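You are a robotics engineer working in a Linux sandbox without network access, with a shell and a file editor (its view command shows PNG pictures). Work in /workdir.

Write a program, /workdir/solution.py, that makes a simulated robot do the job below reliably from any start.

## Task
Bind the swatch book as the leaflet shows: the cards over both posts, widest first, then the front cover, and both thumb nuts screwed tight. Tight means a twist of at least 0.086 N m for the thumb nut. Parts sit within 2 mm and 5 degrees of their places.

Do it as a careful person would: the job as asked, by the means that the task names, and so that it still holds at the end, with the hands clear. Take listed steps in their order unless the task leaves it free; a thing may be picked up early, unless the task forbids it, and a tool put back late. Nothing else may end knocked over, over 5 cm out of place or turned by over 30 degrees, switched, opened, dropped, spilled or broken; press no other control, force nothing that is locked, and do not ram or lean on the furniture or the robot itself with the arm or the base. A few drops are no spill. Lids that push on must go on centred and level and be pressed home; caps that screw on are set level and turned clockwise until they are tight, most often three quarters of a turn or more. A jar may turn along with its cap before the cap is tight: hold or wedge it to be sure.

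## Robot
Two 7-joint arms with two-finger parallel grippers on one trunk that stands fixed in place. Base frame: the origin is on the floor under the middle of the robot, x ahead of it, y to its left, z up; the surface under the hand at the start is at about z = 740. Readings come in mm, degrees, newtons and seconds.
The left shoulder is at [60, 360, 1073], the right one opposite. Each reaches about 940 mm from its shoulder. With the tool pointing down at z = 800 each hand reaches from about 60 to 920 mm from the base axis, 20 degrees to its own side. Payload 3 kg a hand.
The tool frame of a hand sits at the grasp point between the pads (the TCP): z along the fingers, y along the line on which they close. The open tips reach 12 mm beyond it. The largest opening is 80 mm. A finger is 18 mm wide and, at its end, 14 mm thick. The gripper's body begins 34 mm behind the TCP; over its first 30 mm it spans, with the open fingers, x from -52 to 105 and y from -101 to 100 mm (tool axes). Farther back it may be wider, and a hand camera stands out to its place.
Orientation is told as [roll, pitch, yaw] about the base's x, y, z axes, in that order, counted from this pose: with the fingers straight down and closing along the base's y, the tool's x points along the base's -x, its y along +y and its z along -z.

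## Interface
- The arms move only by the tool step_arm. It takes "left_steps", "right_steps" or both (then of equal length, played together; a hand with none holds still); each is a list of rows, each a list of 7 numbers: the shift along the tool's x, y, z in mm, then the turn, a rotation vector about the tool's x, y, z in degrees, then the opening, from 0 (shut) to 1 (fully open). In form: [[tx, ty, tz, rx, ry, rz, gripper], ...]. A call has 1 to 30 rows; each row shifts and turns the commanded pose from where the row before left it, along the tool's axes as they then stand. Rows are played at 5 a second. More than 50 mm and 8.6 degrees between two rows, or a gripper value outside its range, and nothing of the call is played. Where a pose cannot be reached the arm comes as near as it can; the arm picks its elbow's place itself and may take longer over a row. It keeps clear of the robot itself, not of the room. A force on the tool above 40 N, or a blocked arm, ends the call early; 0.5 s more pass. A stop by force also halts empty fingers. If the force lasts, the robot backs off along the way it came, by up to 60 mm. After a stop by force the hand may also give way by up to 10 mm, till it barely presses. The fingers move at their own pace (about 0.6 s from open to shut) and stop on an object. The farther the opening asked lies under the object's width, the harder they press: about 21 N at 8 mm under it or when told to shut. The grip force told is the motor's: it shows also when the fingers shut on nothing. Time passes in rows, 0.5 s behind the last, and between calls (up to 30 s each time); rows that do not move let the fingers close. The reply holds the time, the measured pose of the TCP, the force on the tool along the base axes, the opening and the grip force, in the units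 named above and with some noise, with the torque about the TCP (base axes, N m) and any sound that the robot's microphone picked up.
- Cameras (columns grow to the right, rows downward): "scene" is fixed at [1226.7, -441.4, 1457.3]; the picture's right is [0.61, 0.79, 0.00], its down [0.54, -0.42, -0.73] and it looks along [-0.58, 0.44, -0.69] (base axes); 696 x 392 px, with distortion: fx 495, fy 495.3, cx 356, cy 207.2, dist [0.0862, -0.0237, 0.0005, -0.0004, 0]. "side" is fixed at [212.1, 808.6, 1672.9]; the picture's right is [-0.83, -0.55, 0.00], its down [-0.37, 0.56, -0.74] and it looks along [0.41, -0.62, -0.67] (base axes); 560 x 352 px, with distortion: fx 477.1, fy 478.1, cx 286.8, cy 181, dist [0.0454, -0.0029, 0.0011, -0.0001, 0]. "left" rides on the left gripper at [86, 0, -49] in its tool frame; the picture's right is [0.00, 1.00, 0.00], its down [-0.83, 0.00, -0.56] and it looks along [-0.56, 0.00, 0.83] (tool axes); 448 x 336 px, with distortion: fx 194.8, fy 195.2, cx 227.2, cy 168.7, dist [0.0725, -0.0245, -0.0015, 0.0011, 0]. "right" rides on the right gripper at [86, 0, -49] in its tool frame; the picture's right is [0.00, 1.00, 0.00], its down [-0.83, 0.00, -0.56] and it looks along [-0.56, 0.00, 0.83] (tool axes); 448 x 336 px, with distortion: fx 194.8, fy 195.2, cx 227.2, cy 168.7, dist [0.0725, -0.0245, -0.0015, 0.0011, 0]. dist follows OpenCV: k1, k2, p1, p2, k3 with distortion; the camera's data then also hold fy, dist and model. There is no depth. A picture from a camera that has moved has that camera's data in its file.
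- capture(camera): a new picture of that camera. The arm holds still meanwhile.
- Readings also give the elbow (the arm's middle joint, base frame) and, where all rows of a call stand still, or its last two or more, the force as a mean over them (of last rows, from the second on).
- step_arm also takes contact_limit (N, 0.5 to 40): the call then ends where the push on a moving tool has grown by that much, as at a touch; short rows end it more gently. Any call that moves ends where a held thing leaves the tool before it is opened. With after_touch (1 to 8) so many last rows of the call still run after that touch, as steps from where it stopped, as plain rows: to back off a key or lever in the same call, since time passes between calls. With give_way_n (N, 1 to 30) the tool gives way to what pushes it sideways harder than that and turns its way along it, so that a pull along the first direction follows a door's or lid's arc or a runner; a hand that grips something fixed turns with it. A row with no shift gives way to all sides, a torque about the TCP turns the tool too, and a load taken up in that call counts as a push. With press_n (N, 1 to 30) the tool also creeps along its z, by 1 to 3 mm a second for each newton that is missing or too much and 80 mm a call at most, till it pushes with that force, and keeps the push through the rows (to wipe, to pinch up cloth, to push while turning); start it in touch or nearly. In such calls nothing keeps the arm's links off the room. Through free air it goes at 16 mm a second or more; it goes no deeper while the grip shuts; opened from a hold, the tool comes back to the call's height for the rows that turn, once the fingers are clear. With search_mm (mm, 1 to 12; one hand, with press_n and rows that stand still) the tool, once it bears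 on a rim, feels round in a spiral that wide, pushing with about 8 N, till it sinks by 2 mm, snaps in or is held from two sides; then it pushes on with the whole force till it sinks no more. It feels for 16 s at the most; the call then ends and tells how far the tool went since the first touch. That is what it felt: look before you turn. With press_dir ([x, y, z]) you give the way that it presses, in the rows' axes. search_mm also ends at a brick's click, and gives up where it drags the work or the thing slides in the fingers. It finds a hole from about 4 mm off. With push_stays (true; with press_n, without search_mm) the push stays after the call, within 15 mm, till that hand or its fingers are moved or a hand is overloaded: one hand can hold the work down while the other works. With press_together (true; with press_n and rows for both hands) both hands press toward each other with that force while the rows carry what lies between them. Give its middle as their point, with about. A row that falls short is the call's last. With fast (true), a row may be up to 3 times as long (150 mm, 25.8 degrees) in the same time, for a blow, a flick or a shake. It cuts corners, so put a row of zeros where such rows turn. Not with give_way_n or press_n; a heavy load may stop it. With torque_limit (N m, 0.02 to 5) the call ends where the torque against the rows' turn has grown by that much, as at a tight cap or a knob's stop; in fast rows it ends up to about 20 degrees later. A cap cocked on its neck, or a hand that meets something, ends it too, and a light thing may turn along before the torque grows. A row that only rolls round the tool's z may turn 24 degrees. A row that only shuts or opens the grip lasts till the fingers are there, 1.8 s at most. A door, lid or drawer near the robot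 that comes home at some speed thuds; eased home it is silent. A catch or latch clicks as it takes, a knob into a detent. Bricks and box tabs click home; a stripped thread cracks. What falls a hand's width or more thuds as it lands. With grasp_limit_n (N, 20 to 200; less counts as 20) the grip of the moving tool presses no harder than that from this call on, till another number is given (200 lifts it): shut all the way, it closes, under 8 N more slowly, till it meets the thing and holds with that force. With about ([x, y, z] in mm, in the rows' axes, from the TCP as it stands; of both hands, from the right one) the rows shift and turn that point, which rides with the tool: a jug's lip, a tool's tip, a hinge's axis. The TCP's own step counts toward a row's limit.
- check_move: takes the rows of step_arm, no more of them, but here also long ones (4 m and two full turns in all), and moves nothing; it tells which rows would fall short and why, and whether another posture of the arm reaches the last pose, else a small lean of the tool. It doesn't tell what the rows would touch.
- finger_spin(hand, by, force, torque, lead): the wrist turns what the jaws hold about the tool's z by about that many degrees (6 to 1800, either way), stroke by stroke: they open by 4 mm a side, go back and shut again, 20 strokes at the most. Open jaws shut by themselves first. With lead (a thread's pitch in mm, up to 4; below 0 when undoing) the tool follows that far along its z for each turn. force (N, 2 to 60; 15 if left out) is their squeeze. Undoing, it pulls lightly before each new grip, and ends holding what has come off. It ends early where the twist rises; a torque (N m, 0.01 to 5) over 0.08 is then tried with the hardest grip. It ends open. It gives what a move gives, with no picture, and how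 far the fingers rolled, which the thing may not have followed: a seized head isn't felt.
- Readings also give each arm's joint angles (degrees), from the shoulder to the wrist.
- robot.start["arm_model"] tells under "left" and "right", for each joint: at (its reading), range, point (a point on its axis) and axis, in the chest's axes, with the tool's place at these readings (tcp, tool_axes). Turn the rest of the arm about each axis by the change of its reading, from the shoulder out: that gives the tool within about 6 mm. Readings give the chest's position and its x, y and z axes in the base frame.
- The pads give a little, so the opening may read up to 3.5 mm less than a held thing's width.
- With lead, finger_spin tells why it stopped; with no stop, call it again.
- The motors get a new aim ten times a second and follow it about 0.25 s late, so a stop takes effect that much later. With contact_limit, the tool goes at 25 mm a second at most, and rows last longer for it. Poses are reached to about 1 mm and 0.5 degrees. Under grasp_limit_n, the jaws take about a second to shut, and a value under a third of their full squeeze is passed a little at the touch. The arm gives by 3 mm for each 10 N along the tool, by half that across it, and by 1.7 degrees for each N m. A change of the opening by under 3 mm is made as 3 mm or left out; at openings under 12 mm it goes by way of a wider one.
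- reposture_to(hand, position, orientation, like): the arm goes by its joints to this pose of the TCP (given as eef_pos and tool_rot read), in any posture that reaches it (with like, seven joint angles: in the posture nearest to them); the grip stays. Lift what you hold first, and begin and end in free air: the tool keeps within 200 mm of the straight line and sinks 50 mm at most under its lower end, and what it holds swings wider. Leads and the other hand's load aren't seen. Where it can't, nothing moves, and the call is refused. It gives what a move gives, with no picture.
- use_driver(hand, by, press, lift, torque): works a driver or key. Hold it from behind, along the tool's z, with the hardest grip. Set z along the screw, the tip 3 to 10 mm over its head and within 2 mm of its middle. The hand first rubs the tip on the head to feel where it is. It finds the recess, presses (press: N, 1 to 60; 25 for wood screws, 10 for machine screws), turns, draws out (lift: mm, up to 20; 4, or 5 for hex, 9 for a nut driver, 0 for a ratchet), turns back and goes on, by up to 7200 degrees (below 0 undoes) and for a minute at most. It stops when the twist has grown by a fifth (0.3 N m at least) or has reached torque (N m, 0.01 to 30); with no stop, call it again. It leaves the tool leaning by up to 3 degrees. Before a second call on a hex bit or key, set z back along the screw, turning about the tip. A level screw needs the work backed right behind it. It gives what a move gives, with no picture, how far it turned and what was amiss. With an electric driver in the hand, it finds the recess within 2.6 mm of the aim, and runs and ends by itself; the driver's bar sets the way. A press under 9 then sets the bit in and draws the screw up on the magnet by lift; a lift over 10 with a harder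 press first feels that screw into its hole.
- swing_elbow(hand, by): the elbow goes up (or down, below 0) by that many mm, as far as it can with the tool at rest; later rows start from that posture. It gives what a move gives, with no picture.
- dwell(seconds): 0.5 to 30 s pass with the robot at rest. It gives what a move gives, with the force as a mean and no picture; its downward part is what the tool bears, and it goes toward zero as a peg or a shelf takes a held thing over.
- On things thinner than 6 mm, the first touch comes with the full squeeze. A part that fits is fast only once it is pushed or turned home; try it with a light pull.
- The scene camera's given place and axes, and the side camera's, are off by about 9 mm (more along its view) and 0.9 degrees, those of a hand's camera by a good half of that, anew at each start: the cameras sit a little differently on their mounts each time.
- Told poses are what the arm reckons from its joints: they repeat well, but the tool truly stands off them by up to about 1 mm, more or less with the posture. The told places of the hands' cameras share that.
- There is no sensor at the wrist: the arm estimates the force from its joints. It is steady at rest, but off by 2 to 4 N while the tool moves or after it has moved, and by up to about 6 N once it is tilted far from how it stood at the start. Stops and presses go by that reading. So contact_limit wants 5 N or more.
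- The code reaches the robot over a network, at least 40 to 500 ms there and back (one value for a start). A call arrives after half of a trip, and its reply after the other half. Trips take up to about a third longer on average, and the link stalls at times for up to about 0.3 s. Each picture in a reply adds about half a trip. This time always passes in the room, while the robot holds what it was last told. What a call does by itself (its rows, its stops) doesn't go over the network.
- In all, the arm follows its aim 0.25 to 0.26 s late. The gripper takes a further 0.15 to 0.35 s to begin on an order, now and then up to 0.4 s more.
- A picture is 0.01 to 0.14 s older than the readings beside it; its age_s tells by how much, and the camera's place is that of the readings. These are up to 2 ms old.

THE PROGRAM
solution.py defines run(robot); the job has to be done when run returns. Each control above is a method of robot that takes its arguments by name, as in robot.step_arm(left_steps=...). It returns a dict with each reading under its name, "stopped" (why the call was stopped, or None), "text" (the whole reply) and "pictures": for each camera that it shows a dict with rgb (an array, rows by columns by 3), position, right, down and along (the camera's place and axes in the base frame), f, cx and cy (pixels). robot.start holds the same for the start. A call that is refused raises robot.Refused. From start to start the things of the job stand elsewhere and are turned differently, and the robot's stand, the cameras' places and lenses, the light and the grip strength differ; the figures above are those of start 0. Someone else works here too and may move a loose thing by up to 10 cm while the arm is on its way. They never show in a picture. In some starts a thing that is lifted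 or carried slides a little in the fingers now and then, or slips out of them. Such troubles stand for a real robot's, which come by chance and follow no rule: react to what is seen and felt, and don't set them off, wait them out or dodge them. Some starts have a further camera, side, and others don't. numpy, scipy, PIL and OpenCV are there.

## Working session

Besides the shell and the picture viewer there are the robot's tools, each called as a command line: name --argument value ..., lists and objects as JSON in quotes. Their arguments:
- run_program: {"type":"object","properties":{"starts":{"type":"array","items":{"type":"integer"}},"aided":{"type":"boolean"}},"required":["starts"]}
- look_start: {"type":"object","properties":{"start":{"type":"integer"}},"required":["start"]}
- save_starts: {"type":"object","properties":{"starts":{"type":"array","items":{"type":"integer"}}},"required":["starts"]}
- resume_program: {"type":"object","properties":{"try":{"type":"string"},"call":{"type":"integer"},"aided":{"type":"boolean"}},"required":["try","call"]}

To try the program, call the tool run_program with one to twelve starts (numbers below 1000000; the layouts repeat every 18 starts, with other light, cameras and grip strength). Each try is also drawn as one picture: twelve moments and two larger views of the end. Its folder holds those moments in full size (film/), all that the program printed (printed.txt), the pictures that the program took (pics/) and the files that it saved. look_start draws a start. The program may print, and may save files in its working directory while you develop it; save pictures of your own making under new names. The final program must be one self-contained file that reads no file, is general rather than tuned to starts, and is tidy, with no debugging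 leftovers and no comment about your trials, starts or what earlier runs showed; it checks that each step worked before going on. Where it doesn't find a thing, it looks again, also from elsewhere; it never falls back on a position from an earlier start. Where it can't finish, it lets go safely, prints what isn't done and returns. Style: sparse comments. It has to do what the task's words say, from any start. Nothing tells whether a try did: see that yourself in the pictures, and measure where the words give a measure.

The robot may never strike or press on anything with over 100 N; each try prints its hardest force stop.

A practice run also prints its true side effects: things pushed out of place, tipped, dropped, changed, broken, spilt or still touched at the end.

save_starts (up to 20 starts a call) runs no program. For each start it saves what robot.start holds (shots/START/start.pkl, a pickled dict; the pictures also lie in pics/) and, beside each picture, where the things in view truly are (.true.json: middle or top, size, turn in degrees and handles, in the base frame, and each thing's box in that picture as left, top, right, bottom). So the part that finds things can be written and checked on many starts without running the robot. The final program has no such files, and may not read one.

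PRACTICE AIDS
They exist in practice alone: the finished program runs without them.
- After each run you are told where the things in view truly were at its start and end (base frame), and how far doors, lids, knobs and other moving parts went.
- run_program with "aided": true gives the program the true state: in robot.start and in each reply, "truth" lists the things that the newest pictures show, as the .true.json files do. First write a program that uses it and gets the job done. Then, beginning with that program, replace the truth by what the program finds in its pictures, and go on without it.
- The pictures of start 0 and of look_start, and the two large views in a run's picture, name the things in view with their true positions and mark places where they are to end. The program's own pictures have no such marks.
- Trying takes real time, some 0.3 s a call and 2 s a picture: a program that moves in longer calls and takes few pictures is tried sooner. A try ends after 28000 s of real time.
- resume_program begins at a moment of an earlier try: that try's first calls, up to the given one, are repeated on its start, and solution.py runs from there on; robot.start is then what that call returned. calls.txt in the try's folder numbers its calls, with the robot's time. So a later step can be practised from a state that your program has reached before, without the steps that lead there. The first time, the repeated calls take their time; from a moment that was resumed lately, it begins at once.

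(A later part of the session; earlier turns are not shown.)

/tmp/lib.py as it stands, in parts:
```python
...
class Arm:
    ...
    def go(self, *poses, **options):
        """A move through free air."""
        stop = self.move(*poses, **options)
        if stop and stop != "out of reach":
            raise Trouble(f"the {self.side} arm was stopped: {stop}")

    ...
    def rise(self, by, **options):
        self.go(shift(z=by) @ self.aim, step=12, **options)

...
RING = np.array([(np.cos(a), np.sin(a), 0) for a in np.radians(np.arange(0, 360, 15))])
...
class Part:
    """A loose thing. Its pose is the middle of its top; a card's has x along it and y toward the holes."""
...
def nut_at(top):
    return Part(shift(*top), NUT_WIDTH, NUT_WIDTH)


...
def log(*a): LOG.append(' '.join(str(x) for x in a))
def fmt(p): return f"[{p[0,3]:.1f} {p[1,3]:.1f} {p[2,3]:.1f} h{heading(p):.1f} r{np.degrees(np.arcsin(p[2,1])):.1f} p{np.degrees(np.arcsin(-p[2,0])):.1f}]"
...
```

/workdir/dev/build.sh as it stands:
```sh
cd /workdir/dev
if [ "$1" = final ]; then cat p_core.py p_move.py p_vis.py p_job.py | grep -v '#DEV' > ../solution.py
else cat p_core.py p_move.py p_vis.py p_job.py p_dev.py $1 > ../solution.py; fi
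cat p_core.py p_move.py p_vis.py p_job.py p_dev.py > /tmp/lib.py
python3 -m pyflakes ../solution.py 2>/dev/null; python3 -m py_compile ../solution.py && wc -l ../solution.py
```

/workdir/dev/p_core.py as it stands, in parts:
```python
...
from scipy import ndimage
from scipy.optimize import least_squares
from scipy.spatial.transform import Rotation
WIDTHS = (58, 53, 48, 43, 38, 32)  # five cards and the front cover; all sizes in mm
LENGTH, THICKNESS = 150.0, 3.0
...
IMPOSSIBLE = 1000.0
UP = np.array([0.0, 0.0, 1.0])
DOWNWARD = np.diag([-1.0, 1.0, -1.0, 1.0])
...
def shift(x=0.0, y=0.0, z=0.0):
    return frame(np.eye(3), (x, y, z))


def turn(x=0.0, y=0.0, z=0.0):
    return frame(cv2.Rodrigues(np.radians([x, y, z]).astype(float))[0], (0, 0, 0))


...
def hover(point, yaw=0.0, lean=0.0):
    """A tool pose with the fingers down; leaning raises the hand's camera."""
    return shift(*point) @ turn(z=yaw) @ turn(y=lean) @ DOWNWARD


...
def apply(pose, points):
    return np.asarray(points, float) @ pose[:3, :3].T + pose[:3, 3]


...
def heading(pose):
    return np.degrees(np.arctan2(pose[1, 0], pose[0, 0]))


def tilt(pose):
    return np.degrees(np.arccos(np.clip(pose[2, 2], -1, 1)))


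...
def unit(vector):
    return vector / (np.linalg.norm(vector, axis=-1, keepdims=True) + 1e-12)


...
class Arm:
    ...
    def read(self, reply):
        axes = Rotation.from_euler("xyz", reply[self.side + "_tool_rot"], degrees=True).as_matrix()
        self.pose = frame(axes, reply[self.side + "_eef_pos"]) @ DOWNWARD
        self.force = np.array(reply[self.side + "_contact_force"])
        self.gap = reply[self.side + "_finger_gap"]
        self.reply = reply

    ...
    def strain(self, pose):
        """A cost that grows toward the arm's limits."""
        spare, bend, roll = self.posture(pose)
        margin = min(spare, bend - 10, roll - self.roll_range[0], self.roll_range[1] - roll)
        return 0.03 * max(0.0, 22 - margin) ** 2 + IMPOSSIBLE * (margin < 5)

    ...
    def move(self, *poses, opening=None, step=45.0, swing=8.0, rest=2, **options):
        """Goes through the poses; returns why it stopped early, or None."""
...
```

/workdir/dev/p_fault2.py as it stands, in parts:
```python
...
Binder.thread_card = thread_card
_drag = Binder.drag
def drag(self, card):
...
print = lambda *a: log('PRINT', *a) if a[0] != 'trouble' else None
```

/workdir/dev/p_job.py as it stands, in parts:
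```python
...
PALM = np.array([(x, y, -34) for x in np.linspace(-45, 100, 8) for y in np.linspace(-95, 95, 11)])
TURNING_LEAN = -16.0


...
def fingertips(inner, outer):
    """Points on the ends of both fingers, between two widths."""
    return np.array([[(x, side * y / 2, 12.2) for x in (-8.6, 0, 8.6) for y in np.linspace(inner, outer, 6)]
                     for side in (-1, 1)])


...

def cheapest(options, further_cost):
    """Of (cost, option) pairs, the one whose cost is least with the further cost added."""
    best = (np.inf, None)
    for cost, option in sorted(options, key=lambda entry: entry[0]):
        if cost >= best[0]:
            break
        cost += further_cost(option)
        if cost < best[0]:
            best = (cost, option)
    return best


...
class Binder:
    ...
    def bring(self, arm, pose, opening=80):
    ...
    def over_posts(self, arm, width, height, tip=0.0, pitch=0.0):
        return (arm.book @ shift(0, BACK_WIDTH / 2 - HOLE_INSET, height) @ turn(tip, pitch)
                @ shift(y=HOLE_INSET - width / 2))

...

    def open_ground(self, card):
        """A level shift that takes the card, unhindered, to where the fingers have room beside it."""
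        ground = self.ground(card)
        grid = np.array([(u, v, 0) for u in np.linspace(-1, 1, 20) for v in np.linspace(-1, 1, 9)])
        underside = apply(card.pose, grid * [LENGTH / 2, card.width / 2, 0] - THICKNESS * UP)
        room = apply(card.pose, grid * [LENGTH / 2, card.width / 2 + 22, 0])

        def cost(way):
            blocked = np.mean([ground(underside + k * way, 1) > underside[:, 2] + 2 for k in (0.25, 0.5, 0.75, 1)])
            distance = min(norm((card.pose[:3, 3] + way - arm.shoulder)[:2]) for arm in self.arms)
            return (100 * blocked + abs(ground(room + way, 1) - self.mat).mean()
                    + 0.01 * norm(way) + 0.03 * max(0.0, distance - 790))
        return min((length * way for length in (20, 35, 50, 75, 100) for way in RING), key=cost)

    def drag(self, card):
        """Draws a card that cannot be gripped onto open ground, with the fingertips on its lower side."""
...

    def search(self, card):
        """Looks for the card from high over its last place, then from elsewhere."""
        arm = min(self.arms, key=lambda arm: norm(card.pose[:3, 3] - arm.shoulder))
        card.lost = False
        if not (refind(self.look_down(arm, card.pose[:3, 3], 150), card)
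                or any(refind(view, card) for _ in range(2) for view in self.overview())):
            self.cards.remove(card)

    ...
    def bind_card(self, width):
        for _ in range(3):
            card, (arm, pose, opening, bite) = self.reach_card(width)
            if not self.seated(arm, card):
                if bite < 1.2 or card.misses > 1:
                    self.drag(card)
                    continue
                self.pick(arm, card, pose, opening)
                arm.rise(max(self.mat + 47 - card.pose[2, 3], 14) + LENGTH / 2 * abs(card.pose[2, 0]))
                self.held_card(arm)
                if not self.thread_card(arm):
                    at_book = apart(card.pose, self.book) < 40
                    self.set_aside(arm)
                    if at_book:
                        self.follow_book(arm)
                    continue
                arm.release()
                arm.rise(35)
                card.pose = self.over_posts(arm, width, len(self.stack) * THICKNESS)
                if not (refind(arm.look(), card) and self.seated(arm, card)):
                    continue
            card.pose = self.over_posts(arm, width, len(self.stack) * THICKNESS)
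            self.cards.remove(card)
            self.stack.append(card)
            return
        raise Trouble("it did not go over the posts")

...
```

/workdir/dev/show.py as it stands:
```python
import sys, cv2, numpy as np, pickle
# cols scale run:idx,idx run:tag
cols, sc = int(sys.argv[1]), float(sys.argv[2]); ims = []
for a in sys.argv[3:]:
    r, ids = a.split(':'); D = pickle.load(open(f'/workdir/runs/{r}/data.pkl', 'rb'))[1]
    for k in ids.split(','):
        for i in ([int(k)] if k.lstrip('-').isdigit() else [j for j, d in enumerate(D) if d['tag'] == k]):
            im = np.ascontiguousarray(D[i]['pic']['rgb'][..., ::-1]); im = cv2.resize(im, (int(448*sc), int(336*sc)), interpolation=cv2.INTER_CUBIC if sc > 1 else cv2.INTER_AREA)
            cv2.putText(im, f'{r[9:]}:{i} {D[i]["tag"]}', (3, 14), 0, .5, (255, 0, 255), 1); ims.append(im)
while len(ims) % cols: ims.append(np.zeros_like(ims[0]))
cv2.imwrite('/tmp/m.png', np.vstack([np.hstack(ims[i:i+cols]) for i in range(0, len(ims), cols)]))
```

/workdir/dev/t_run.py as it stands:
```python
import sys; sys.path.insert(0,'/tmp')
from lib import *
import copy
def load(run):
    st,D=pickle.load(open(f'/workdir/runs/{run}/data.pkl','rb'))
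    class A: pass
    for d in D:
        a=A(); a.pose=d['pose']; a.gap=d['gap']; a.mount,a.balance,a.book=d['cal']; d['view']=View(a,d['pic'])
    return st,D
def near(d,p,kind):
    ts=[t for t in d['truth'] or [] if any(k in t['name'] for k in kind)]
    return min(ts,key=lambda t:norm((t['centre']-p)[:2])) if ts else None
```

```bash
cd /workdir; for r in runs/017_*; do echo $r; grep -E '^(TROUBLE|drag|DRAGGED|PRINT|book)' $r/log.txt | cut -c1-170; done
```

```text
runs/017_start21
TROUBLE INJECTED 58 [([710.0, -268.0, 755.0], 0.0, 14)]
drag [708.6 -268.8 754.9 h0.5 r14.3 p-0.0] [75.  0.  0.] 0.5 right [704.8 -294.8 762.8 h96.5 r0.0 p-0.0]
DRAGGED [([745.0, -267.0, 755.0], 2.0, 14)]
TROUBLE the right arm was stopped: stopped in row 14 (right hand): the held thing left the tool; the commanded pose is now the measured one
TROUBLE INJECTED 53 [([633.0, 245.0, 754.0], -90.0, 14)]
TROUBLE the grasp failed
drag [634.8 243.7 755.2 h-90.4 r-11.9 p-0.2] [  -0. -100.    0.] 0.6 left [658.9 244.2 764.1 h3.9 r0.0 p-0.0]
DRAGGED [([631.0, 206.0, 754.0], -91.0, 14)]
TROUBLE the left arm was stopped: stopped in row 6 (left hand): the held thing left the tool; the commanded pose is now the measured one
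TROUBLE the left arm was stopped: stopped in row 4 (left hand): the held thing left the tool; the commanded pose is now the measured one
TROUBLE INJECTED 48 [([821.0, 256.0, 754.0], -90.0, 16)]
drag [820.9 255.1 756.4 h-89.6 r-15.0 p0.6] [ -5.18 -19.32   0.  ] 0.9 left [842.2 259.1 765.9 h-7.7 r0.0 p-8.0]
DRAGGED [([818.0, 246.0, 755.0], -90.0, 18)]
TROUBLE INJECTED 43 [([711.0, -374.0, 752.0], 0.0, 11)]
drag [711.0 -374.8 752.9 h0.2 r11.9 p-0.1] [-19.32   5.18   0.  ] 0.2 right [710.7 -396.0 762.4 h-92.4 r0.0 p-0.0]
DRAGGED [([704.0, -372.0, 752.0], 0.0, 12)]
drag [704.2 -372.7 753.1 h0.1 r12.4 p0.1] [33.81  9.06  0.  ] 0.2 right [703.9 -393.9 762.5 h-92.2 r0.0 p-0.0]
DRAGGED [([711.0, -369.0, 752.0], 0.0, 13)]
drag [710.1 -369.9 753.1 h0.2 r12.8 p-0.2] [-75.   0.   0.] 0.9 right [712.1 -378.8 764.0 h88.0 r0.0 p-16.0]
DRAGGED [([681.0, -368.0, 752.0], -1.0, 14)]
TROUBLE it did not go over the posts
drag [680.8 -369.1 753.6 h-0.8 r13.5 p0.0] [-19.32   5.18   0.  ] 0.7 right [681.7 -387.0 761.9 h-92.0 r0.0 p12.0]
DRAGGED [([670.0, -365.0, 753.0], 0.0, 15)]
TROUBLE INJECTED 43 [([749.0, 8.0, 771.0], -90.0, 31)]
drag [749.1 9.1 772.2 h-89.7 r30.5 p0.3] [-86.6  50.    0. ] 0.3 left [729.4 8.7 777.9 h2.6 r0.0 p-0.0]
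DRAGGED [([747.0, 9.0, 771.0], -90.0, 29)]
drag [746.9 9.2 771.8 h-89.6 r29.3 p0.3] [-96.59  25.88   0.  ] 0.3 left [727.0 8.8 777.7 h2.6 r0.0 p-0.0]
DRAGGED [([746.0, 9.0, 770.0], -90.0, 28)]
TROUBLE INJECTED 38 [([711.0, -199.0, 747.0], 0.0, 0)]
drag [710.3 -198.9 748.2 h0.3 r0.6 p-0.3] [-75.   0.   0.] 0.6 right [708.6 -205.4 761.9 h73.9 r0.0 p12.0]
DRAGGED [([695.0, -199.0, 747.0], 0.0, 0)]
drag [694.1 -198.7 748.5 h-0.1 r0.2 p-0.3] [-50.   0.   0.] 0.4 right [694.1 -199.0 760.7 h44.3 r0.0 p-0.0]
DRAGGED [([680.0, -200.0, 747.0], -1.0, 0)]
TROUBLE INJECTED 32 [([692.0, 244.0, 753.0], -90.0, 19)]
drag [691.8 243.4 753.5 h-90.1 r19.9 p-0.3] [-24.75  24.75   0.  ] 1.2 left [676.4 248.9 764.0 h4.4 r0.0 p12.0]
DRAGGED [([693.0, 244.0, 753.0], -90.0, 19)]
drag [692.1 242.7 753.4 h-89.9 r20.8 p-0.6] [-24.75  24.75   0.  ] 1.3 left [676.6 250.5 763.7 h4.3 r0.0 p12.0]
DRAGGED [([693.0, 245.0, 753.0], -90.0, 20)]
drag [692.1 242.7 753.4 h-90.0 r20.2 p-0.5] [-24.75  24.75   0.  ] 1.3 left [676.8 248.2 763.8 h4.3 r0.0 p12.0]
DRAGGED [([693.0, 245.0, 753.0], -90.0, 20)]
TROUBLE it did not go over the posts
drag [692.0 242.9 753.6 h-89.9 r20.9 p-0.4] [-24.75  24.75   0.  ] 1.3 left [676.7 248.4 763.9 h4.4 r0.0 p12.0]
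DRAGGED [([693.0, 245.0, 753.0], -90.0, 20)]
drag [692.2 243.5 753.2 h-90.1 r20.5 p-0.5] [-24.75  24.75   0.  ] 1.3 left [676.7 251.4 763.5 h4.4 r0.0 p12.0]
DRAGGED [([693.0, 245.0, 753.0], -90.0, 20)]
drag [691.9 243.9 753.8 h-89.9 r21.7 p-0.3] [-24.75  24.75   0.  ] 1.3 left [676.6 249.3 764.0 h4.4 r0.0 p12.0]
DRAGGED [([693.0, 245.0, 753.0], -90.0, 20)]
TROUBLE it did not go over the posts
drag [692.0 244.0 753.8 h-89.9 r21.5 p-0.2] [-24.75  24.75   0.  ] 1.2 left [676.8 249.5 764.0 h4.5 r0.0 p12.0]
DRAGGED [([693.0, 245.0, 753.0], -90.0, 20)]
drag [692.3 243.7 753.2 h-90.0 r20.2 p-0.7] [-24.75  24.75   0.  ] 1.4 left [676.7 251.6 763.6 h4.4 r0.0 p12.0]
DRAGGED [([693.0, 245.0, 753.0], -90.0, 20)]
drag [692.1 244.8 754.6 h-89.9 r22.3 p-0.3] [-24.75  24.75   0.  ] 1.3 left [676.9 250.2 764.7 h4.5 r0.0 p12.0]
DRAGGED [([693.0, 246.0, 753.0], -90.0, 20)]
TROUBLE it did not go over the posts
drag [692.6 243.8 753.3 h-90.0 r20.7 p-0.7] [-24.75  24.75   0.  ] 1.4 left [677.1 251.6 763.7 h4.4 r0.0 p12.0]
DRAGGED [([693.0, 246.0, 753.0], -90.0, 20)]
drag [692.4 244.5 753.6 h-89.9 r21.1 p-0.5] [-24.75  24.75   0.  ] 1.3 left [677.0 252.3 763.9 h4.5 r0.0 p12.0]
DRAGGED [([693.0, 246.0, 753.0], -90.0, 21)]
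drag [692.5 245.4 754.2 h-90.0 r23.1 p-0.4] [-24.75  24.75   0.  ] 1.4 left [677.2 253.2 764.2 h4.6 r0.0 p12.0]
DRAGGED [([694.0, 246.0, 753.0], -90.0, 21)]
TROUBLE it did not go over the posts
drag [692.9 244.4 753.6 h-90.0 r21.5 p-0.5] [-24.75  24.75   0.  ] 1.3 left [677.4 252.3 763.8 h4.5 r0.0 p12.0]
DRAGGED [([694.0, 246.0, 753.0], -90.0, 21)]
drag [693.2 244.0 753.5 h-89.9 r21.8 p-0.6] [-30.31 -17.5    0.  ] 1.4 left [677.7 251.9 763.7 h4.5 r0.0 p12.0]
DRAGGED [([694.0, 246.0, 753.0], -90.0, 21)]
drag [693.1 244.1 753.7 h-90.0 r21.9 p-0.5] [-30.31  17.5    0.  ] 1.3 left [677.7 252.0 763.8 h4.5 r0.0 p12.0]
DRAGGED [([694.0, 246.0, 753.0], -90.0, 21)]
TROUBLE it did not go over the posts
PRINT Not done: the front cover, the first thumb nut, the second thumb nut (it did not go over the posts).
runs/017_start26
TROUBLE INJECTED 58 [([760.0, -168.0, 755.0], 0.0, 15)]
TROUBLE INJECTED 58 [([795.0, 89.0, 768.0], -90.0, 34)]
drag [794.2 89.3 769.1 h-90.6 r34.6 p0.1] [-86.6 -50.    0. ] 1.0 left [770.4 80.5 771.4 h-5.6 r0.0 p-0.0]
DRAGGED [([794.0, 89.0, 768.0], -90.0, 34)]
drag [793.6 89.0 768.6 h-90.6 r34.4 p0.0] [-72.44 -19.41   0.  ] 1.0 left [769.7 80.2 771.0 h-5.6 r0.0 p-0.0]
DRAGGED [([794.0, 89.0, 768.0], -90.0, 34)]
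drag [793.4 88.8 768.8 h-90.7 r34.5 p0.1] [-72.44 -19.41   0.  ] 1.0 left [769.5 80.1 771.1 h-5.7 r0.0 p-0.0]
DRAGGED [([794.0, 89.0, 767.0], -90.0, 34)]
TROUBLE it did not go over the posts
drag [793.0 88.5 768.7 h-90.6 r34.3 p0.1] [-72.44 -19.41   0.  ] 1.0 left [769.1 79.8 771.1 h-5.7 r0.0 p-0.0]
DRAGGED [([793.0, 89.0, 767.0], -90.0, 34)]
drag [793.0 88.5 768.5 h-90.6 r34.3 p0.1] [-72.44 -19.41   0.  ] 1.0 left [769.1 79.7 770.9 h-5.7 r0.0 p-0.0]
DRAGGED [([793.0, 89.0, 767.0], -90.0, 34)]
drag [792.9 88.3 768.6 h-90.7 r34.2 p0.0] [-72.44 -19.41   0.  ] 1.0 left [769.0 79.6 771.0 h-5.7 r0.0 p-0.0]
DRAGGED [([793.0, 88.0, 767.0], -90.0, 34)]
TROUBLE it did not go over the posts
drag [792.8 88.2 768.7 h-90.6 r34.2 p0.1] [-72.44 -19.41   0.  ] 1.0 left [768.9 79.5 771.1 h-5.7 r0.0 p-0.0]
DRAGGED [([793.0, 88.0, 767.0], -90.0, 34)]
drag [792.3 87.9 768.7 h-90.6 r34.2 p-0.0] [-72.44 -19.41   0.  ] 1.0 left [768.4 79.1 771.1 h-5.8 r0.0 p-0.0]
DRAGGED [([793.0, 88.0, 767.0], -90.0, 34)]
drag [791.9 88.2 769.0 h-90.6 r34.6 p0.2] [-72.44 -19.41   0.  ] 1.1 left [768.1 79.5 771.3 h-5.7 r0.0 p-0.0]
DRAGGED [([793.0, 88.0, 767.0], -90.0, 34)]
TROUBLE it did not go over the posts
drag [792.1 87.9 768.5 h-90.6 r34.1 p0.1] [-72.44 -19.41   0.  ] 1.0 left [768.2 79.2 771.0 h-5.8 r0.0 p-0.0]
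DRAGGED [([793.0, 88.0, 767.0], -90.0, 33)]
drag [792.0 88.0 768.4 h-90.6 r33.7 p0.1] [-72.44 -19.41   0.  ] 1.0 left [768.0 79.3 771.0 h-5.7 r0.0 p-0.0]
DRAGGED [([793.0, 88.0, 767.0], -90.0, 33)]
drag [792.2 87.9 768.6 h-90.6 r33.8 p0.2] [-72.44 -19.41   0.  ] 1.0 left [768.3 79.2 771.1 h-5.8 r0.0 p-0.0]
DRAGGED [([792.0, 88.0, 767.0], -90.0, 33)]
TROUBLE it did not go over the posts
PRINT Not done: the 58 mm card, the 53 mm card, the 48 mm card, the 43 mm card, the 38 mm card, the front cover, the first thumb nut, the second thumb nut (it did not go 
```

```bash
cd /workdir; python3 - <<'EOF'
p='/workdir/dev/p_job.py'; s=open(p).read()
def rep(a,b,cnt=1):
    global s
    assert s.count(a)==cnt,(a,s.count(a))
    s=s.replace(a,b)
a=s.index('    def open_ground'); b=s.index('    def search(self')
s=s[:a]+'''    def pushes(self, card):
        """Yields ways to push the card at an edge: cost, arm, first and last tool pose, and the card's last pose."""
        ground, half = self.ground(card), np.array([LENGTH / 2, card.width / 2, 0])
        for edge in RING[::6].round():
            way = -unit(card.pose[:3, :3] @ edge * [1, 1, 0])
            poses = slide(card, edge, way, ground)
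            ease = ndimage.minimum_filter1d([ease_of_grip(pose, card.width, ground) for pose in poses], 3)
            for offset, quarter, lean in itertools.product((-10, 0, 10), range(4), (-16, -8, 0, 12, 24, 32)):
                touched = np.array([apply(pose, edge * half + offset * np.cross(UP, edge)) for pose in poses])
                tool = hover((0, 0, 0), heading(card.pose) + 90 * quarter, lean)
                tips = apply(tool, fingertips(0, 28)).reshape(-1, 3)
                lead = tips @ (way - 0.5 * UP)
                nose = tips[lead > lead.max() - 0.3].mean(0)
                hand = np.vstack([tips, apply(tool, PALM)]) - nose
                path = np.vstack([touched[0] - 8 * way, touched[1:]]) * [1, 1, 0]
                level = 0.4 + np.maximum.accumulate([(ground(hand + point, 1.5) - hand[:, 2]).max() for point in path])
                costs = 0.04 * np.arange(len(path)) - ease + 20 * (np.minimum.accumulate(touched[:, 2]) < level + 1.5)
                costs[0] = IMPOSSIBLE
                best = costs.argmin()
                first, last = (shift(*point + level[best] * UP - nose) @ tool for point in path[[0, best]])
                for arm in self.arms:
                    cost = costs[best] + 0.05 * abs(offset) + 0.02 * abs(lean) + 0.3 * (arm.strain(first) + arm.strain(last))
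                    yield cost, arm, first, last, poses[best]

    def push_free(self, card):
        """Pushes a card that cannot be gripped to where it can."""
        t0 = time.time()  #DEV
        cost, arm, first, last, pose = min(self.pushes(card), key=lambda push: push[0])
        log('drag', fmt(card.pose), '->', fmt(pose), round(cost, 1), arm.side, fmt(first @ DOWNWARD), round(time.time() - t0, 1))  #DEV
        card.lost, card.misses = True, 0
        self.bring(arm, shift(z=30) @ first, 0)
        arm.move(first, last, step=3, contact_limit=10)
        arm.go(shift(*5 * unit((first - last)[:3, 3]) + UP) @ arm.aim)
        arm.rise(45)
        card.pose = pose

'''+s[b:]
rep("self.drag(card)","self.push_free(card)")
rep('''def cheapest(''','''def resting(pose, width, ground):
    """How a card would lie on the ground under that pose."""
    points = GRID * [LENGTH / 2, width / 2, 0]
    plane = np.c_[points[:, :2], np.ones(len(points))]
    along, across, height = linprog(UP, -plane, -ground(apply(pose, points), 0), bounds=(None, None)).x
    slant = np.degrees(np.arcsin(np.clip([across, -along], -0.9, 0.9)))
    return shift(*pose[:2, 3], height + THICKNESS) @ turn(z=heading(pose)) @ turn(*slant)


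def slide(card, edge, way, ground):
    """The poses that a card passes when it is pushed at that edge, till it butts against something."""
    front = GRID[GRID @ edge == -1] * [LENGTH / 2, card.width / 2, 0] - THICKNESS * UP
    poses = [resting(card.pose, card.width, ground)]
    while len(poses) < 28:
        ahead = apply(poses[-1], front) + 4 * way
        if (ground(ahead, 0) > ahead[:, 2] + 2).any():
            break
        poses.append(resting(shift(*4 * way) @ poses[-1], card.width, ground))
    return poses


def ease_of_grip(pose, width, ground):
    """How deep upright fingers get at the card's edges, less something for its tilt."""
    depths = []
    for along in (-30, 0, 30):
        there = pose @ shift(along)
        tips = apply(hover(there[:3, 3], heading(pose)), fingertips(width, width + 42)).reshape(-1, 3)
        depths.append(there[2, 3] - width / 2 * abs(pose[2, 1]) - ground(tips, 2).max())
    return min(max(depths), 6) - 0.1 * tilt(pose)


def cheapest(''')
rep("TURNING_LEAN = -16.0\n","GRID = np.array([(u, v, 0) for u in np.linspace(-1, 1, 30) for v in np.linspace(-1, 1, 21)])\nTURNING_LEAN = -16.0\n")
open(p,'w').write(s)
p='/workdir/dev/p_core.py'; s=open(p).read()
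rep("import least_squares","import least_squares, linprog")
open(p,'w').write(s)
EOF
sed -i 's/Binder\.drag/Binder.push_free/g' dev/p_fault2.py; sh dev/build.sh p_fault2.py
cat > dev/t_push.py <<'EOF'
from t_run import *
st,D=load('017_start21')
class R: start=st
B=Binder(R); B.book=shift(740,-5,750)@turn(z=-90)
for a in B.arms: a.book=B.book
B.stack=[Part(B.book,LENGTH,64)]
P=lambda x,y,h,z=757,r=0: shift(x,y,z)@turn(z=h)@turn(x=r)
B.risers=[P(710,-255,0),P(615,245,-90),P(805,245,-90),P(710,-345,0),P(710,-165,0),P(710,245,-90)]
B.nuts=[nut_at(np.array([625,42,758.])),nut_at(np.array([616,-31,758.]))]
for k,pose in [(0,P(708.6,-268.8,.5,754.9,14.3)),(1,P(634.8,243.7,-90.4,755.2,-11.9)),(2,P(820.9,255.1,-89.6,756.4,-15)),(3,P(711,-374.8,.2,752.9,11.9)),(3,P(749.1,9.1,-89.7,772.2,30.5)),(4,P(710.3,-198.9,.3,748.2,0)),(5,P(691.8,243.4,-90.1,753.5,19.9)),(0,P(744.2,-10.7,-90.6,769.1,34.6))]:
    B.stack=[Part(B.book,LENGTH,64)]+[Part(B.over_posts(B.arms[0],w,3*(i+1)),LENGTH,w) for i,w in enumerate(WIDTHS[:k])]
    c=Part(pose,LENGTH,WIDTHS[k]); B.cards=[c]+[Part(p,LENGTH,w) for p,w in list(zip(B.risers,WIDTHS))[k+1:]]
    t0=time.time(); cost,arm,f,l,p=min(B.pushes(c),key=lambda p:p[0])
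    print(c.width,fmt(pose),fmt(resting(pose,c.width,B.ground(c))),'->',fmt(p),round(cost,1),arm.side,fmt(f@DOWNWARD),round(time.time()-t0,1))
EOF
cd dev; python3 t_push.py
```

```text
1277 ../solution.py
58 [708.6 -268.8 754.9 h0.5 r14.3 p-0.0] [708.6 -268.8 756.3 h0.5 r14.5 p-0.0] -> [708.5 -256.8 757.0 h0.5 r0.0 p0.0] -5.6 right [709.0 -310.7 760.1 h90.5 r0.0 p12.0] 0.9
53 [634.8 243.7 755.2 h-90.4 r-11.9 p-0.0] [634.8 243.7 754.7 h-90.4 r-12.5 p-0.0] -> [618.8 243.8 757.0 h-90.4 r0.0 p0.0] -5.7 left [677.3 243.4 758.6 h179.6 r0.0 p-0.0] 1.0
48 [820.9 255.1 756.4 h-89.6 r-15.0 p-0.0] [820.9 255.1 755.6 h-89.6 r-14.8 p0.3] -> [808.9 255.0 757.0 h-89.6 r0.0 p0.0] -5.6 left [858.0 255.4 760.1 h-179.6 r0.0 p12.0] 1.1
43 [711.0 -374.8 752.9 h0.2 r11.9 p-0.0] [711.0 -374.8 753.2 h0.2 r11.3 p-0.0] -> [710.9 -346.8 757.0 h0.2 r0.0 p-0.0] -5.7 right [711.2 -417.9 758.6 h0.2 r0.0 p-0.0] 1.1
43 [749.1 9.1 772.2 h-89.7 r30.5 p-0.0] [749.1 9.1 773.3 h-89.7 r31.8 p-0.0] -> [748.7 93.1 759.0 h-107.4 r2.1 p-7.0] -4.2 right [742.8 -87.9 772.7 h-179.7 r0.0 p-8.0] 1.1
38 [710.3 -198.9 748.2 h0.3 r0.0 p-0.0] [710.3 -198.9 749.0 h0.3 r-0.0 p0.0] -> [662.3 -199.2 749.0 h0.3 r-0.0 p0.0] -2.5 right [801.9 -198.4 758.6 h0.3 r0.0 p-0.0] 0.7
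32 [691.8 243.4 753.5 h-90.1 r19.9 p-0.0] [691.8 243.4 754.3 h-90.1 r19.5 p0.0] -> [692.0 343.4 753.5 h-90.1 r0.0 p-5.2] -4.3 left [684.8 146.4 759.7 h179.9 r0.0 p-8.0] 1.0
58 [744.2 -10.7 769.1 h-90.6 r34.6 p-0.0] [744.2 -10.7 769.3 h-90.6 r34.1 p0.0] -> [724.2 -10.5 753.0 h-90.4 r0.0 p-0.0] -2.6 right [783.0 -11.1 763.7 h-0.6 r0.0 p-8.0] 1.0
```

```bash
cd /workdir; python3 - <<'EOF'
p='/workdir/dev/p_job.py'; s=open(p).read()
def rep(a,b,cnt=1):
    global s
    assert s.count(a)==cnt,(a,s.count(a))
    s=s.replace(a,b)
rep("    slant = np.degrees(","    roll, pitch = np.degrees(")
rep("@ turn(*slant)","@ turn(y=pitch) @ turn(x=roll)")
open(p,'w').write(s)
EOF
sh dev/build.sh p_fault2.py; cd dev; python3 t_push.py | sed -n 5p
```

```text
1277 ../solution.py
43 [749.1 9.1 772.2 h-89.7 r30.5 p-0.0] [749.1 9.1 773.3 h-89.7 r31.8 p-0.0] -> [748.6 97.1 767.1 h-89.7 r-0.0 p-14.0] -3.2 right [741.1 -87.9 771.6 h0.3 r0.0 p-0.0] 1.1
```

run_program --starts '[21,26]' --aided true

```text
start 21: the program ran to its end; ended at 1193 s after 572 calls; force stops 2, the hardest at 40 N; side effects: none; picture: runs/018_start21/film.png
truly, at the start (base frame, mm): purple swatch card middle [710.0, -255.0, 755.0], turned 0.0 degrees; orange swatch card middle [615.0, 245.0, 755.0], turned -90.0 degrees; green swatch card middle [805.0, 245.0, 755.0], turned -90.0 degrees; yellow swatch card middle [710.0, -345.0, 755.0], turned 0.0 degrees; red swatch card middle [710.0, -165.0, 755.0], turned 0.0 degrees; front cover middle [710.0, 245.0, 755.0], turned -90.0 degrees; thumb nut middle [625.0, 42.0, 752.0], turned -90.0 degrees; thumb nut middle [616.0, -31.0, 752.0], turned -131.0 degrees; swatch project board middle [710.0, -5.0, 747.0], turned -90.0 degrees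; back cover middle [740.0, -5.0, 761.0], turned -90.0 degrees
truly, at the end (base frame, mm): purple swatch card middle [745.0, -5.0, 751.0], turned -90.0 degrees; orange swatch card middle [748.0, -5.0, 754.0], turned -90.0 degrees; green swatch card middle [749.0, -5.0, 757.0], turned -90.0 degrees; yellow swatch card middle [752.0, -5.0, 760.0], turned -90.0 degrees; red swatch card middle [754.0, -5.0, 763.0], turned -90.0 degrees; front cover middle [757.0, -5.0, 766.0], turned -90.0 degrees; thumb nut middle [627.0, 42.0, 752.0], turned -90.0 degrees; thumb nut middle [618.0, -31.0, 752.0], turned -131.0 degrees

start 26: the program ran to its end; ended at 900 s after 444 calls; force stops 0; side effects: none; picture: runs/018_start26/film.png
truly, at the start (base frame, mm): purple swatch card middle [760.0, -155.0, 755.0], turned 0.0 degrees; orange swatch card middle [665.0, 345.0, 755.0], turned -90.0 degrees; green swatch card middle [855.0, 345.0, 755.0], turned -90.0 degrees; yellow swatch card middle [760.0, -245.0, 755.0], turned 0.0 degrees; red swatch card middle [760.0, -65.0, 755.0], turned 0.0 degrees; front cover middle [760.0, 345.0, 755.0], turned -90.0 degrees; thumb nut middle [682.0, 162.0, 752.0], turned 132.0 degrees; thumb nut middle [675.0, 48.0, 752.0], turned -90.0 degrees; swatch project board middle [760.0, 95.0, 747.0], turned -90.0 degrees; back cover middle [790.0, 95.0, 761.0], turned -90.0 degrees
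truly, at the end (base frame, mm): purple swatch card middle [793.0, 95.0, 751.0], turned -90.0 degrees; orange swatch card middle [789.0, 105.0, 767.0], turned -90.0 degrees; green swatch card middle [855.0, 345.0, 755.0], turned -90.0 degrees; yellow swatch card middle [760.0, -245.0, 755.0], turned 0.0 degrees; red swatch card middle [761.0, -59.0, 755.0], turned -7.0 degrees; front cover middle [760.0, 345.0, 755.0], turned -90.0 degrees; thumb nut middle [682.0, 162.0, 752.0], turned 132.0 degrees; thumb nut middle [675.0, 48.0, 752.0], turned -90.0 degrees
```

```bash
cd /workdir; for r in runs/018_*; do echo $r; grep -E '^(TROUBLE|drag|DRAGGED|PRINT|book)' $r/log.txt | cut -c1-150 | head -50; done
```

```text
runs/018_start21
TROUBLE INJECTED 58 [([710.0, -285.0, 752.0], 0.0, 9)]
drag [709.0 -284.8 752.6 h-0.1 r9.6 p0.1] -> [609.0 -284.6 753.0 h-0.1 r0.0 p-4.7] -4.5 right [806.0 -284.9 758.6 h89.9 r0.0 p-0.0] 0.9
DRAGGED [([702.0, -285.0, 752.0], 0.0, 9)]
drag [700.9 -285.5 752.3 h0.3 r9.2 p0.0] -> [608.9 -286.0 753.0 h0.3 r0.0 p-4.7] -4.6 right [797.9 -285.1 758.6 h90.3 r0.0 p-0.0] 1.0
DRAGGED [([687.0, -286.0, 752.0], 0.0, 9)]
drag [685.7 -286.3 752.4 h0.1 r9.1 p-0.0] -> [609.7 -286.4 753.0 h0.1 r0.0 p-4.7] -4.8 right [782.7 -286.1 758.6 h90.1 r0.0 p-0.0] 0.9
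DRAGGED [([685.0, -286.0, 752.0], 0.0, 9)]
TROUBLE it did not go over the posts
drag [683.7 -286.2 752.5 h0.2 r9.1 p0.0] -> [611.7 -286.4 753.4 h0.2 r0.0 p-4.7] -4.8 right [775.3 -285.9 758.6 h0.2 r0.0 p-0.0] 0.8
DRAGGED [([611.0, -292.0, 752.0], 1.0, 8)]
drag [610.7 -292.4 752.1 h0.9 r8.2 p-0.1] -> [570.7 -293.0 749.0 h0.9 r0.0 p0.0] -5.4 right [707.7 -290.9 758.6 h90.9 r0.0 p-0.0] 1.2
DRAGGED [([607.0, -293.0, 751.0], 1.0, 5)]
TROUBLE the right arm was stopped: stopped in row 6 (right hand): the held thing left the tool; the commanded pose is now the measured one
TROUBLE INJECTED 53 [([630.0, 245.0, 754.0], -90.0, 15)]
TROUBLE INJECTED 53 [([743.0, -11.0, 768.0], -90.0, 31)]
drag [742.4 -11.9 768.9 h-90.4 r32.0 p0.1] -> [726.4 -11.7 756.0 h-90.4 r-0.0 p-0.0] -2.7 right [780.0 -12.1 766.7 h-0.4 r0.0 p-8.0] 1.0
DRAGGED [([725.0, -11.0, 754.0], -90.0, 0)]
TROUBLE INJECTED 48 [([779.0, 245.0, 752.0], -90.0, 11)]
drag [778.6 243.2 753.5 h-90.8 r11.9 p-0.1] -> [802.6 242.8 757.6 h-90.8 r0.0 p-0.0] -5.8 left [738.6 243.7 758.6 h-0.8 r0.0 p-0.0] 1.1
DRAGGED [([803.0, 244.0, 755.0], -90.0, 0)]
TROUBLE INJECTED 48 [([743.0, 8.0, 769.0], -90.0, 29)]
TROUBLE something is in the way of the fingers
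TROUBLE the grasp failed
drag [741.2 8.7 769.6 h-90.1 r26.9 p0.1] -> [741.2 64.7 768.5 h-90.1 r25.1 p-7.1] -2.8 right [741.1 -88.3 768.6 h-0.1 r0.0 p-0.0] 1.1
DRAGGED [([729.0, 65.0, 757.0], -89.0, 0)]
TROUBLE INJECTED 43 [([710.0, -333.0, 755.0], -1.0, 20)]
drag [710.5 -332.9 756.1 h-0.7 r-19.5 p-0.2] -> [710.4 -344.9 756.5 h-0.7 r-0.0 p-0.0] -5.9 right [711.1 -290.5 758.6 h-0.7 r0.0 p-0.0] 1.1
DRAGGED [([710.0, -343.0, 755.0], 0.0, 0)]
TROUBLE the right arm was stopped: stopped in row 4 (right hand): the held thing left the tool; the commanded pose is now the measured one
TROUBLE INJECTED 43 [([746.0, 6.0, 770.0], -90.0, 28)]
TROUBLE INJECTED 38 [([710.0, -178.0, 754.0], 0.0, 21)]
drag [709.0 -178.7 754.3 h-0.0 r19.7 p0.2] -> [709.0 -166.7 756.6 h-0.0 r0.0 p0.0] -5.9 right [708.9 -218.6 758.6 h-0.0 r0.0 p-0.0] 1.0
DRAGGED [([710.0, -178.0, 754.0], 0.0, 21)]
drag [709.1 -178.8 754.7 h-0.1 r21.2 p-0.1] -> [709.1 -166.8 756.6 h-0.1 r0.0 p0.0] -5.9 right [709.0 -218.7 758.6 h-0.1 r0.0 p-0.0] 0.8
DRAGGED [([710.0, -171.0, 755.0], 0.0, 0)]
TROUBLE the left arm was stopped: stopped in row 5 (left hand): the held thing left the tool; the commanded pose is now the measured one
TROUBLE INJECTED 38 [([747.0, 8.0, 771.0], -90.0, 25)]
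TROUBLE INJECTED 32 [([732.0, 245.0, 752.0], -90.0, 17)]
drag [732.4 243.8 753.7 h-90.3 r-16.3 p-0.2] -> [733.0 347.8 753.1 h-90.3 r0.0 p-5.3] -4.4 left [731.8 146.8 758.6 h-0.3 r0.0 p-0.0] 0.9
DRAGGED [([740.0, 349.0, 747.0], -90.0, 0)]
TROUBLE INJECTED 32 [([749.0, -12.0, 772.0], -90.0, 23)]
PRINT The swatch book is bound.
runs/018_start26
TROUBLE INJECTED 58 [([760.0, -126.0, 752.0], 0.0, 10)]
drag [759.0 -124.3 753.4 h0.0 r-9.5 p0.1] -> [863.0 -124.3 753.2 h0.0 r0.0 p5.4] -4.4 right [662.0 -124.3 758.6 h90.0 r0.0 p-0.0] 0.9
DRAGGED [([767.0, -125.0, 752.0], 0.0, 9)]
drag [766.6 -125.1 753.8 h0.5 r-9.1 p0.2] -> [862.5 -124.3 753.2 h0.5 r0.0 p5.4] -4.5 right [669.6 -125.9 758.6 h90.5 r0.0 p-0.0] 1.0
DRAGGED [([863.0, -118.0, 751.0], 0.0, 5)]
TROUBLE it did not go over the posts
TROUBLE INJECTED 58 [([795.0, 106.0, 768.0], -90.0, 34)]
drag [793.9 105.2 768.6 h-89.9 r34.3 p-0.1] -> [773.9 105.2 753.0 h-89.9 r0.0 p-0.0] -2.6 left [831.8 105.3 764.1 h-179.9 r0.0 p12.0] 1.0
DRAGGED [([774.0, 105.0, 751.0], -90.0, 0)]
TROUBLE INJECTED 53 [([679.0, 345.0, 754.0], -90.0, 15)]
TROUBLE INJECTED 53 [([789.0, 105.0, 767.0], -90.0, 29)]
TROUBLE it was not found within reach
TROUBLE it was not found within reach
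TROUBLE it was not found within reach
TROUBLE it was not found within reach
PRINT Not done: the 53 mm card, the 48 mm card, the 43 mm card, the 38 mm card, the front cover, the first thumb nut, the second thumb nut (it was not
```

```bash
cd /workdir; grep -A5 '^drag' runs/018_start21/log.txt | grep -E 'stopped' | cut -c1-170; echo; grep -B3 -E 'force on the tool (rose|exceeded|was)|40 N|above' runs/018_start21/log.txt | cut -c1-200 | head -20; echo; grep -v '^   \.' runs/018_start26/log.txt | sed -n '/INJECTED 53 \[(\[789/,$p' | head -24 | cut -c1-220
```

```text
   . r 101.8 [793.6, -285.2, 758.8] [0.1, -0.1, 90.2] e [95.9 -0.5  0.2] F [-0.3, -0.4, 1.0] g 0.0 0.1 stopped in row 16 (right hand): the force on the tool changed by as
   . r 129.3 [779.5, -285.5, 759.0] [0.0, -0.1, 90.1] e [81.8  0.1  0.4] F [1.1, 1.2, 2.0] g 0.0 0.1 stopped in row 19 (right hand): the force on the tool changed by as m
   . r 155.7 [777.5, -285.6, 758.7] [-0.1, 0.0, 90.2] e [79.   0.6  0.1] F [-0.1, 0.4, 1.9] g 0.2 0.0 stopped in row 14 (right hand): the force on the tool changed by as 
   . r 216.9 [700.0, -290.9, 758.7] [-0.1, 0.0, 91.1] e [40.3  0.7  0.1] F [-0.1, -0.2, 2.9] g 0.0 0.1 stopped in row 15 (right hand): the force on the tool changed by as
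   . r 872.1 [708.0, -218.1, 758.9] [-0.1, 0.0, -0.1] e [ -1.  -18.4   0.3] F [1.8, 0.3, -0.4] g 0.0 0.0 stops so far: 2, the hardest at 40 N stopped in row 12 (right han
   . r 899.7 [708.4, -203.2, 758.9] [0.0, 0.1, 0.0] e [-0.6 -3.4  0.3] F [-3.3, 2.8, 5.5] g 0.0 1.5 stops so far: 2, the hardest at 40 N stopped in row 18 (right hand): t

   . r 545.2 [742.7, -1.4, 824.1] [-24.3, -0.3, 90.1] e [ 0.2 -0.3  0.8] F [1.0, 0.3, -0.1] g 56.4 0.0
   . r 547.3 [742.8, -0.8, 797.1] [-24.3, -0.3, 90.1] e [0.3 0.3 0.8] F [-0.3, 0.1, -1.2] g 56.4 0.0
   . r 549.5 [742.7, -0.8, 780.3] [-24.2, -0.3, 90.1] e [0.2 0.3 2. ] F [1.8, 1.1, 2.3] g 56.2 0.1
   . r 551.1 [743.0, -1.1, 782.5] [-24.5, 0.0, 90.2] e [0.5 0.  4.2] F [1.3, 1.3, 3.3] g 38.8 0.1 stops so far: 1, the hardest at 40 N stopped in row 4 (right hand): the force on the tool passed its l
TROUBLE the grasp failed
   . r 552.9 [742.5, -0.4, 780.2] [-24.4, 0.0, 90.2] e [-0.5  0.7 -2.3] F [1.1, -0.1, -0.7] g 61.8 0.0 stops so far: 1, the hardest at 40 N
   . r 554.7 [742.4, -0.9, 825.9] [-24.5, 0.0, 90.2] e [-0.6  0.2 -2.4] F [1.4, 0.6, 0.4] g 61.8 0.1 stops so far: 1, the hardest at 40 N
== bind_card (48,)
   . r 559.3 [479.7, -400.1, 957.0] [0.0, 0.1, 0.0] e [-0.3 -0.1 -3. ] F [0.5, 2.2, 0.0] g 61.8 0.0 stops so far: 1, the hardest at 40 N
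   . l 563.2 [730.9, 14.7, 896.7] [0.6, 11.8, -26.9] e [-1.6 -1.9  0.7] F [0.5, 0.6, 1.5] g 80.0 0.0 stops so far: 1, the hardest at 40 N
   . l 564.4 [732.8, 17.0, 895.6] [-0.2, 12.3, -27.1] e [ 0.3  0.4 -0.4] F [1.3, -0.5, -0.3] g 80.0 0.1 stops so far: 1, the hardest at 40 N
# 58 look_down
refind 1.0 ('[740.4 7.7 769.2 h-90.6 r22.1 p-0.1]', 48)
plan 17.4 right (7, 180, 0, 30, 0) [4.13 4.13] 1.3
   . l 569.8 [482.0, 401.1, 959.2] [-0.1, 0.1, -0.2] e [ 2.   1.1 -0.8] F [0.7, 0.3, -0.4] g 80.0 0.1 stops so far: 1, the hardest at 40 N
   . r 574.6 [739.5, 37.5, 823.9] [-21.9, 0.1, 89.2] e [-0.2 -0.2 -2.4] F [0.4, 0.7, -0.1] g 79.8 0.1 stops so far: 1, the hardest at 40 N
   . r 575.8 [739.4, 38.1, 826.3] [-22.1, -0.4, 89.7] e [-0.3  0.4 -0. ] F [0.0, 0.8, -0.1] g 79.8 0.1 stops so far: 1, the hardest at 40 N
--
plan 28.5 right (7, 180, 0, -10, -5) [6.76 2.58] 1.8
threaded? [[-9.0, 13.7, 13.8], [-8.9, 13.7, 13.8]]

TROUBLE INJECTED 53 [([789.0, 105.0, 767.0], -90.0, 29)]
== bind_card (53,)
# 34 look_down
refind 0.9 ('[982.5 -42.9 757.1 h-97.9 r-31.9 p-2.9]', 53)
plan 3422.5 right (7, 0, 35, 38, 15) [13.17 -0.55] 0.6
plan 10.9 left (14, 180, 8, 20, 2.5) [7.15 9.2 ] 0.3
# 35 reach_card
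refind 1.0 ('[855.3 344.5 757.3 h-89.8 r0.4 p-0.1]', np.float64(48.1))
# 36 overview
# 37 overview
stock [('[761.3 -66.4 756.7 h-0.4 r0.1 p0.3]', 36, 1.0), ('[855.3 344.5 757.3 h-89.8 r0.4 p-0.1]', 48, 1.1), ('[760.3 -244.1 756.7 h0.1 r0.1 p0.2]', 43, 1.0), ('[757.4 339.3 760.2 h-88.9 r-0.1 p1.8]', 33, 0.95), ('[918.1
# 38 overview
# 39 overview
stock [('[761.3 -66.4 756.7 h-0.4 r0.1 p0.3]', 36, 1.0), ('[855.3 344.5 757.3 h-89.8 r0.4 p-0.1]', 48, 1.1), ('[760.3 -244.1 756.7 h0.1 r0.1 p0.2]', 43, 1.0), ('[757.4 339.3 760.2 h-88.9 r-0.1 p1.8]', 33, 0.95), ('[918.1
# 40 overview
# 41 overview
stock [('[761.3 -66.4 756.7 h-0.4 r0.1 p0.3]', 36, 1.0), ('[855.3 344.5 757.3 h-89.8 r0.4 p-0.1]', 48, 1.1), ('[760.3 -244.1 756.7 h0.1 r0.1 p0.2]', 43, 1.0), ('[757.4 339.3 760.2 h-88.9 r-0.1 p1.8]', 33, 0.95), ('[918.1
# 42 overview
# 43 overview
stock [('[761.3 -66.4 756.7 h-0.4 r0.1 p0.3]', 36, 1.0), ('[855.3 344.5 757.3 h-89.8 r0.4 p-0.1]', 48, 1.1), ('[760.3 -244.1 756.7 h0.1 r0.1 p0.2]', 43, 1.0), ('[757.4 339.3 760.2 h-88.9 r-0.1 p1.8]', 33, 0.95), ('[918.1
# 44 overview
# 45 overview
stock [('[761.3 -66.4 756.7 h-0.4 r0.1 p0.3]', 36, 1.0), ('[855.3 344.5 757.3 h-89.8 r0.4 p-0.1]', 48, 1.1), ('[760.3 -244.1 756.7 h0.1 r0.1 p0.2]', 43, 1.0), ('[757.4 339.3 760.2 h-88.9 r-0.1 p1.8]', 33, 0.95), ('[918.1
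# 46 overview
```

```bash
cd /workdir; python3 dev/show.py 2 1.4 018_start26:34,36,38,39; grep '^stock' runs/018_start26/log.txt | tail -1 | cut -c1-900; grep -n 'passed its l' runs/018_start21/log.txt | cut -c1-130; L=$(grep -n 'passed its l' runs/018_start21/log.txt | tail -1 | cut -d: -f1); sed -n "$((L-7)),$((L+1))p" runs/018_start21/log.txt | cut -c1-140
```

```text
stock [('[761.3 -66.4 756.7 h-0.4 r0.1 p0.3]', 36, 1.0), ('[855.3 344.5 757.3 h-89.8 r0.4 p-0.1]', 48, 1.1), ('[760.3 -244.1 756.7 h0.1 r0.1 p0.2]', 43, 1.0), ('[757.4 339.3 760.2 h-88.9 r-0.1 p1.8]', 33, 0.95), ('[918.1 -215.5 757.1 h-90.1 r0.0 p-0.0]', 39, 0.69), ('[763.9 -286.7 757.1 h-179.8 r0.0 p-0.0]', 34, 0.7), ('[682.5 161.3 757.9 h0.0 r0.0 p-0.0]', 20, 1.3), ('[673.9 48.5 757.9 h0.0 r0.0 p-0.0]', 20, 0.95), ('[769.4 -243.0 758.0 h0.0 r0.0 p-0.0]', 20, 0.76)]
387:   . r 551.1 [743.0, -1.1, 782.5] [-24.5, 0.0, 90.2] e [0.5 0.  4.2] F [1.3, 1.3, 3.3] g 38.8 0.1 stops so far: 1, the hardest
620:   . r 872.1 [708.0, -218.1, 758.9] [-0.1, 0.0, -0.1] e [ -1.  -18.4   0.3] F [1.8, 0.3, -0.4] g 0.0 0.0 stops so far: 2, the 
   . r 858.2 [741.0, -179.4, 813.8] [-10.9, 0.7, -180.0] e [-0.3  0.4 -0.6] F [0.3, 0.5, 1.1] g 79.8 0.1 stops so far: 1, the hardest at 40 
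# 89 reach_card
refind 0.88 ('[709.0 -178.7 754.3 h-0.0 r19.7 p0.2]', 38)
plan 278.8 right (7, 180, 0, -30, -10) [ 5.14 -1.46] 1.1
threaded? [[-104.0, -219.1, -10.4], [0.3, -115.2, -10.7]]
drag [709.0 -178.7 754.3 h-0.0 r19.7 p0.2] -> [709.0 -166.7 756.6 h-0.0 r0.0 p0.0] -5.9 right [708.9 -218.6 758.6 h-0.0 r0.0 p-0.0] 1.0
   . r 869.3 [708.4, -217.7, 788.0] [-0.1, 0.0, -0.1] e [-0.5  0.9 -0.6] F [1.1, 0.1, 0.2] g 0.0 0.1 stops so far: 1, the hardest at 40 N
   . r 872.1 [708.0, -218.1, 758.9] [-0.1, 0.0, -0.1] e [ -1.  -18.4   0.3] F [1.8, 0.3, -0.4] g 0.0 0.0 stops so far: 2, the hardest at 40 
   . r 873.2 [707.8, -222.6, 760.4] [-0.1, 0.0, -0.1] e [-0.2  0.5  0.5] F [1.0, -0.1, 0.7] g 0.0 0.1 stops so far: 2, the hardest at 40 N
```

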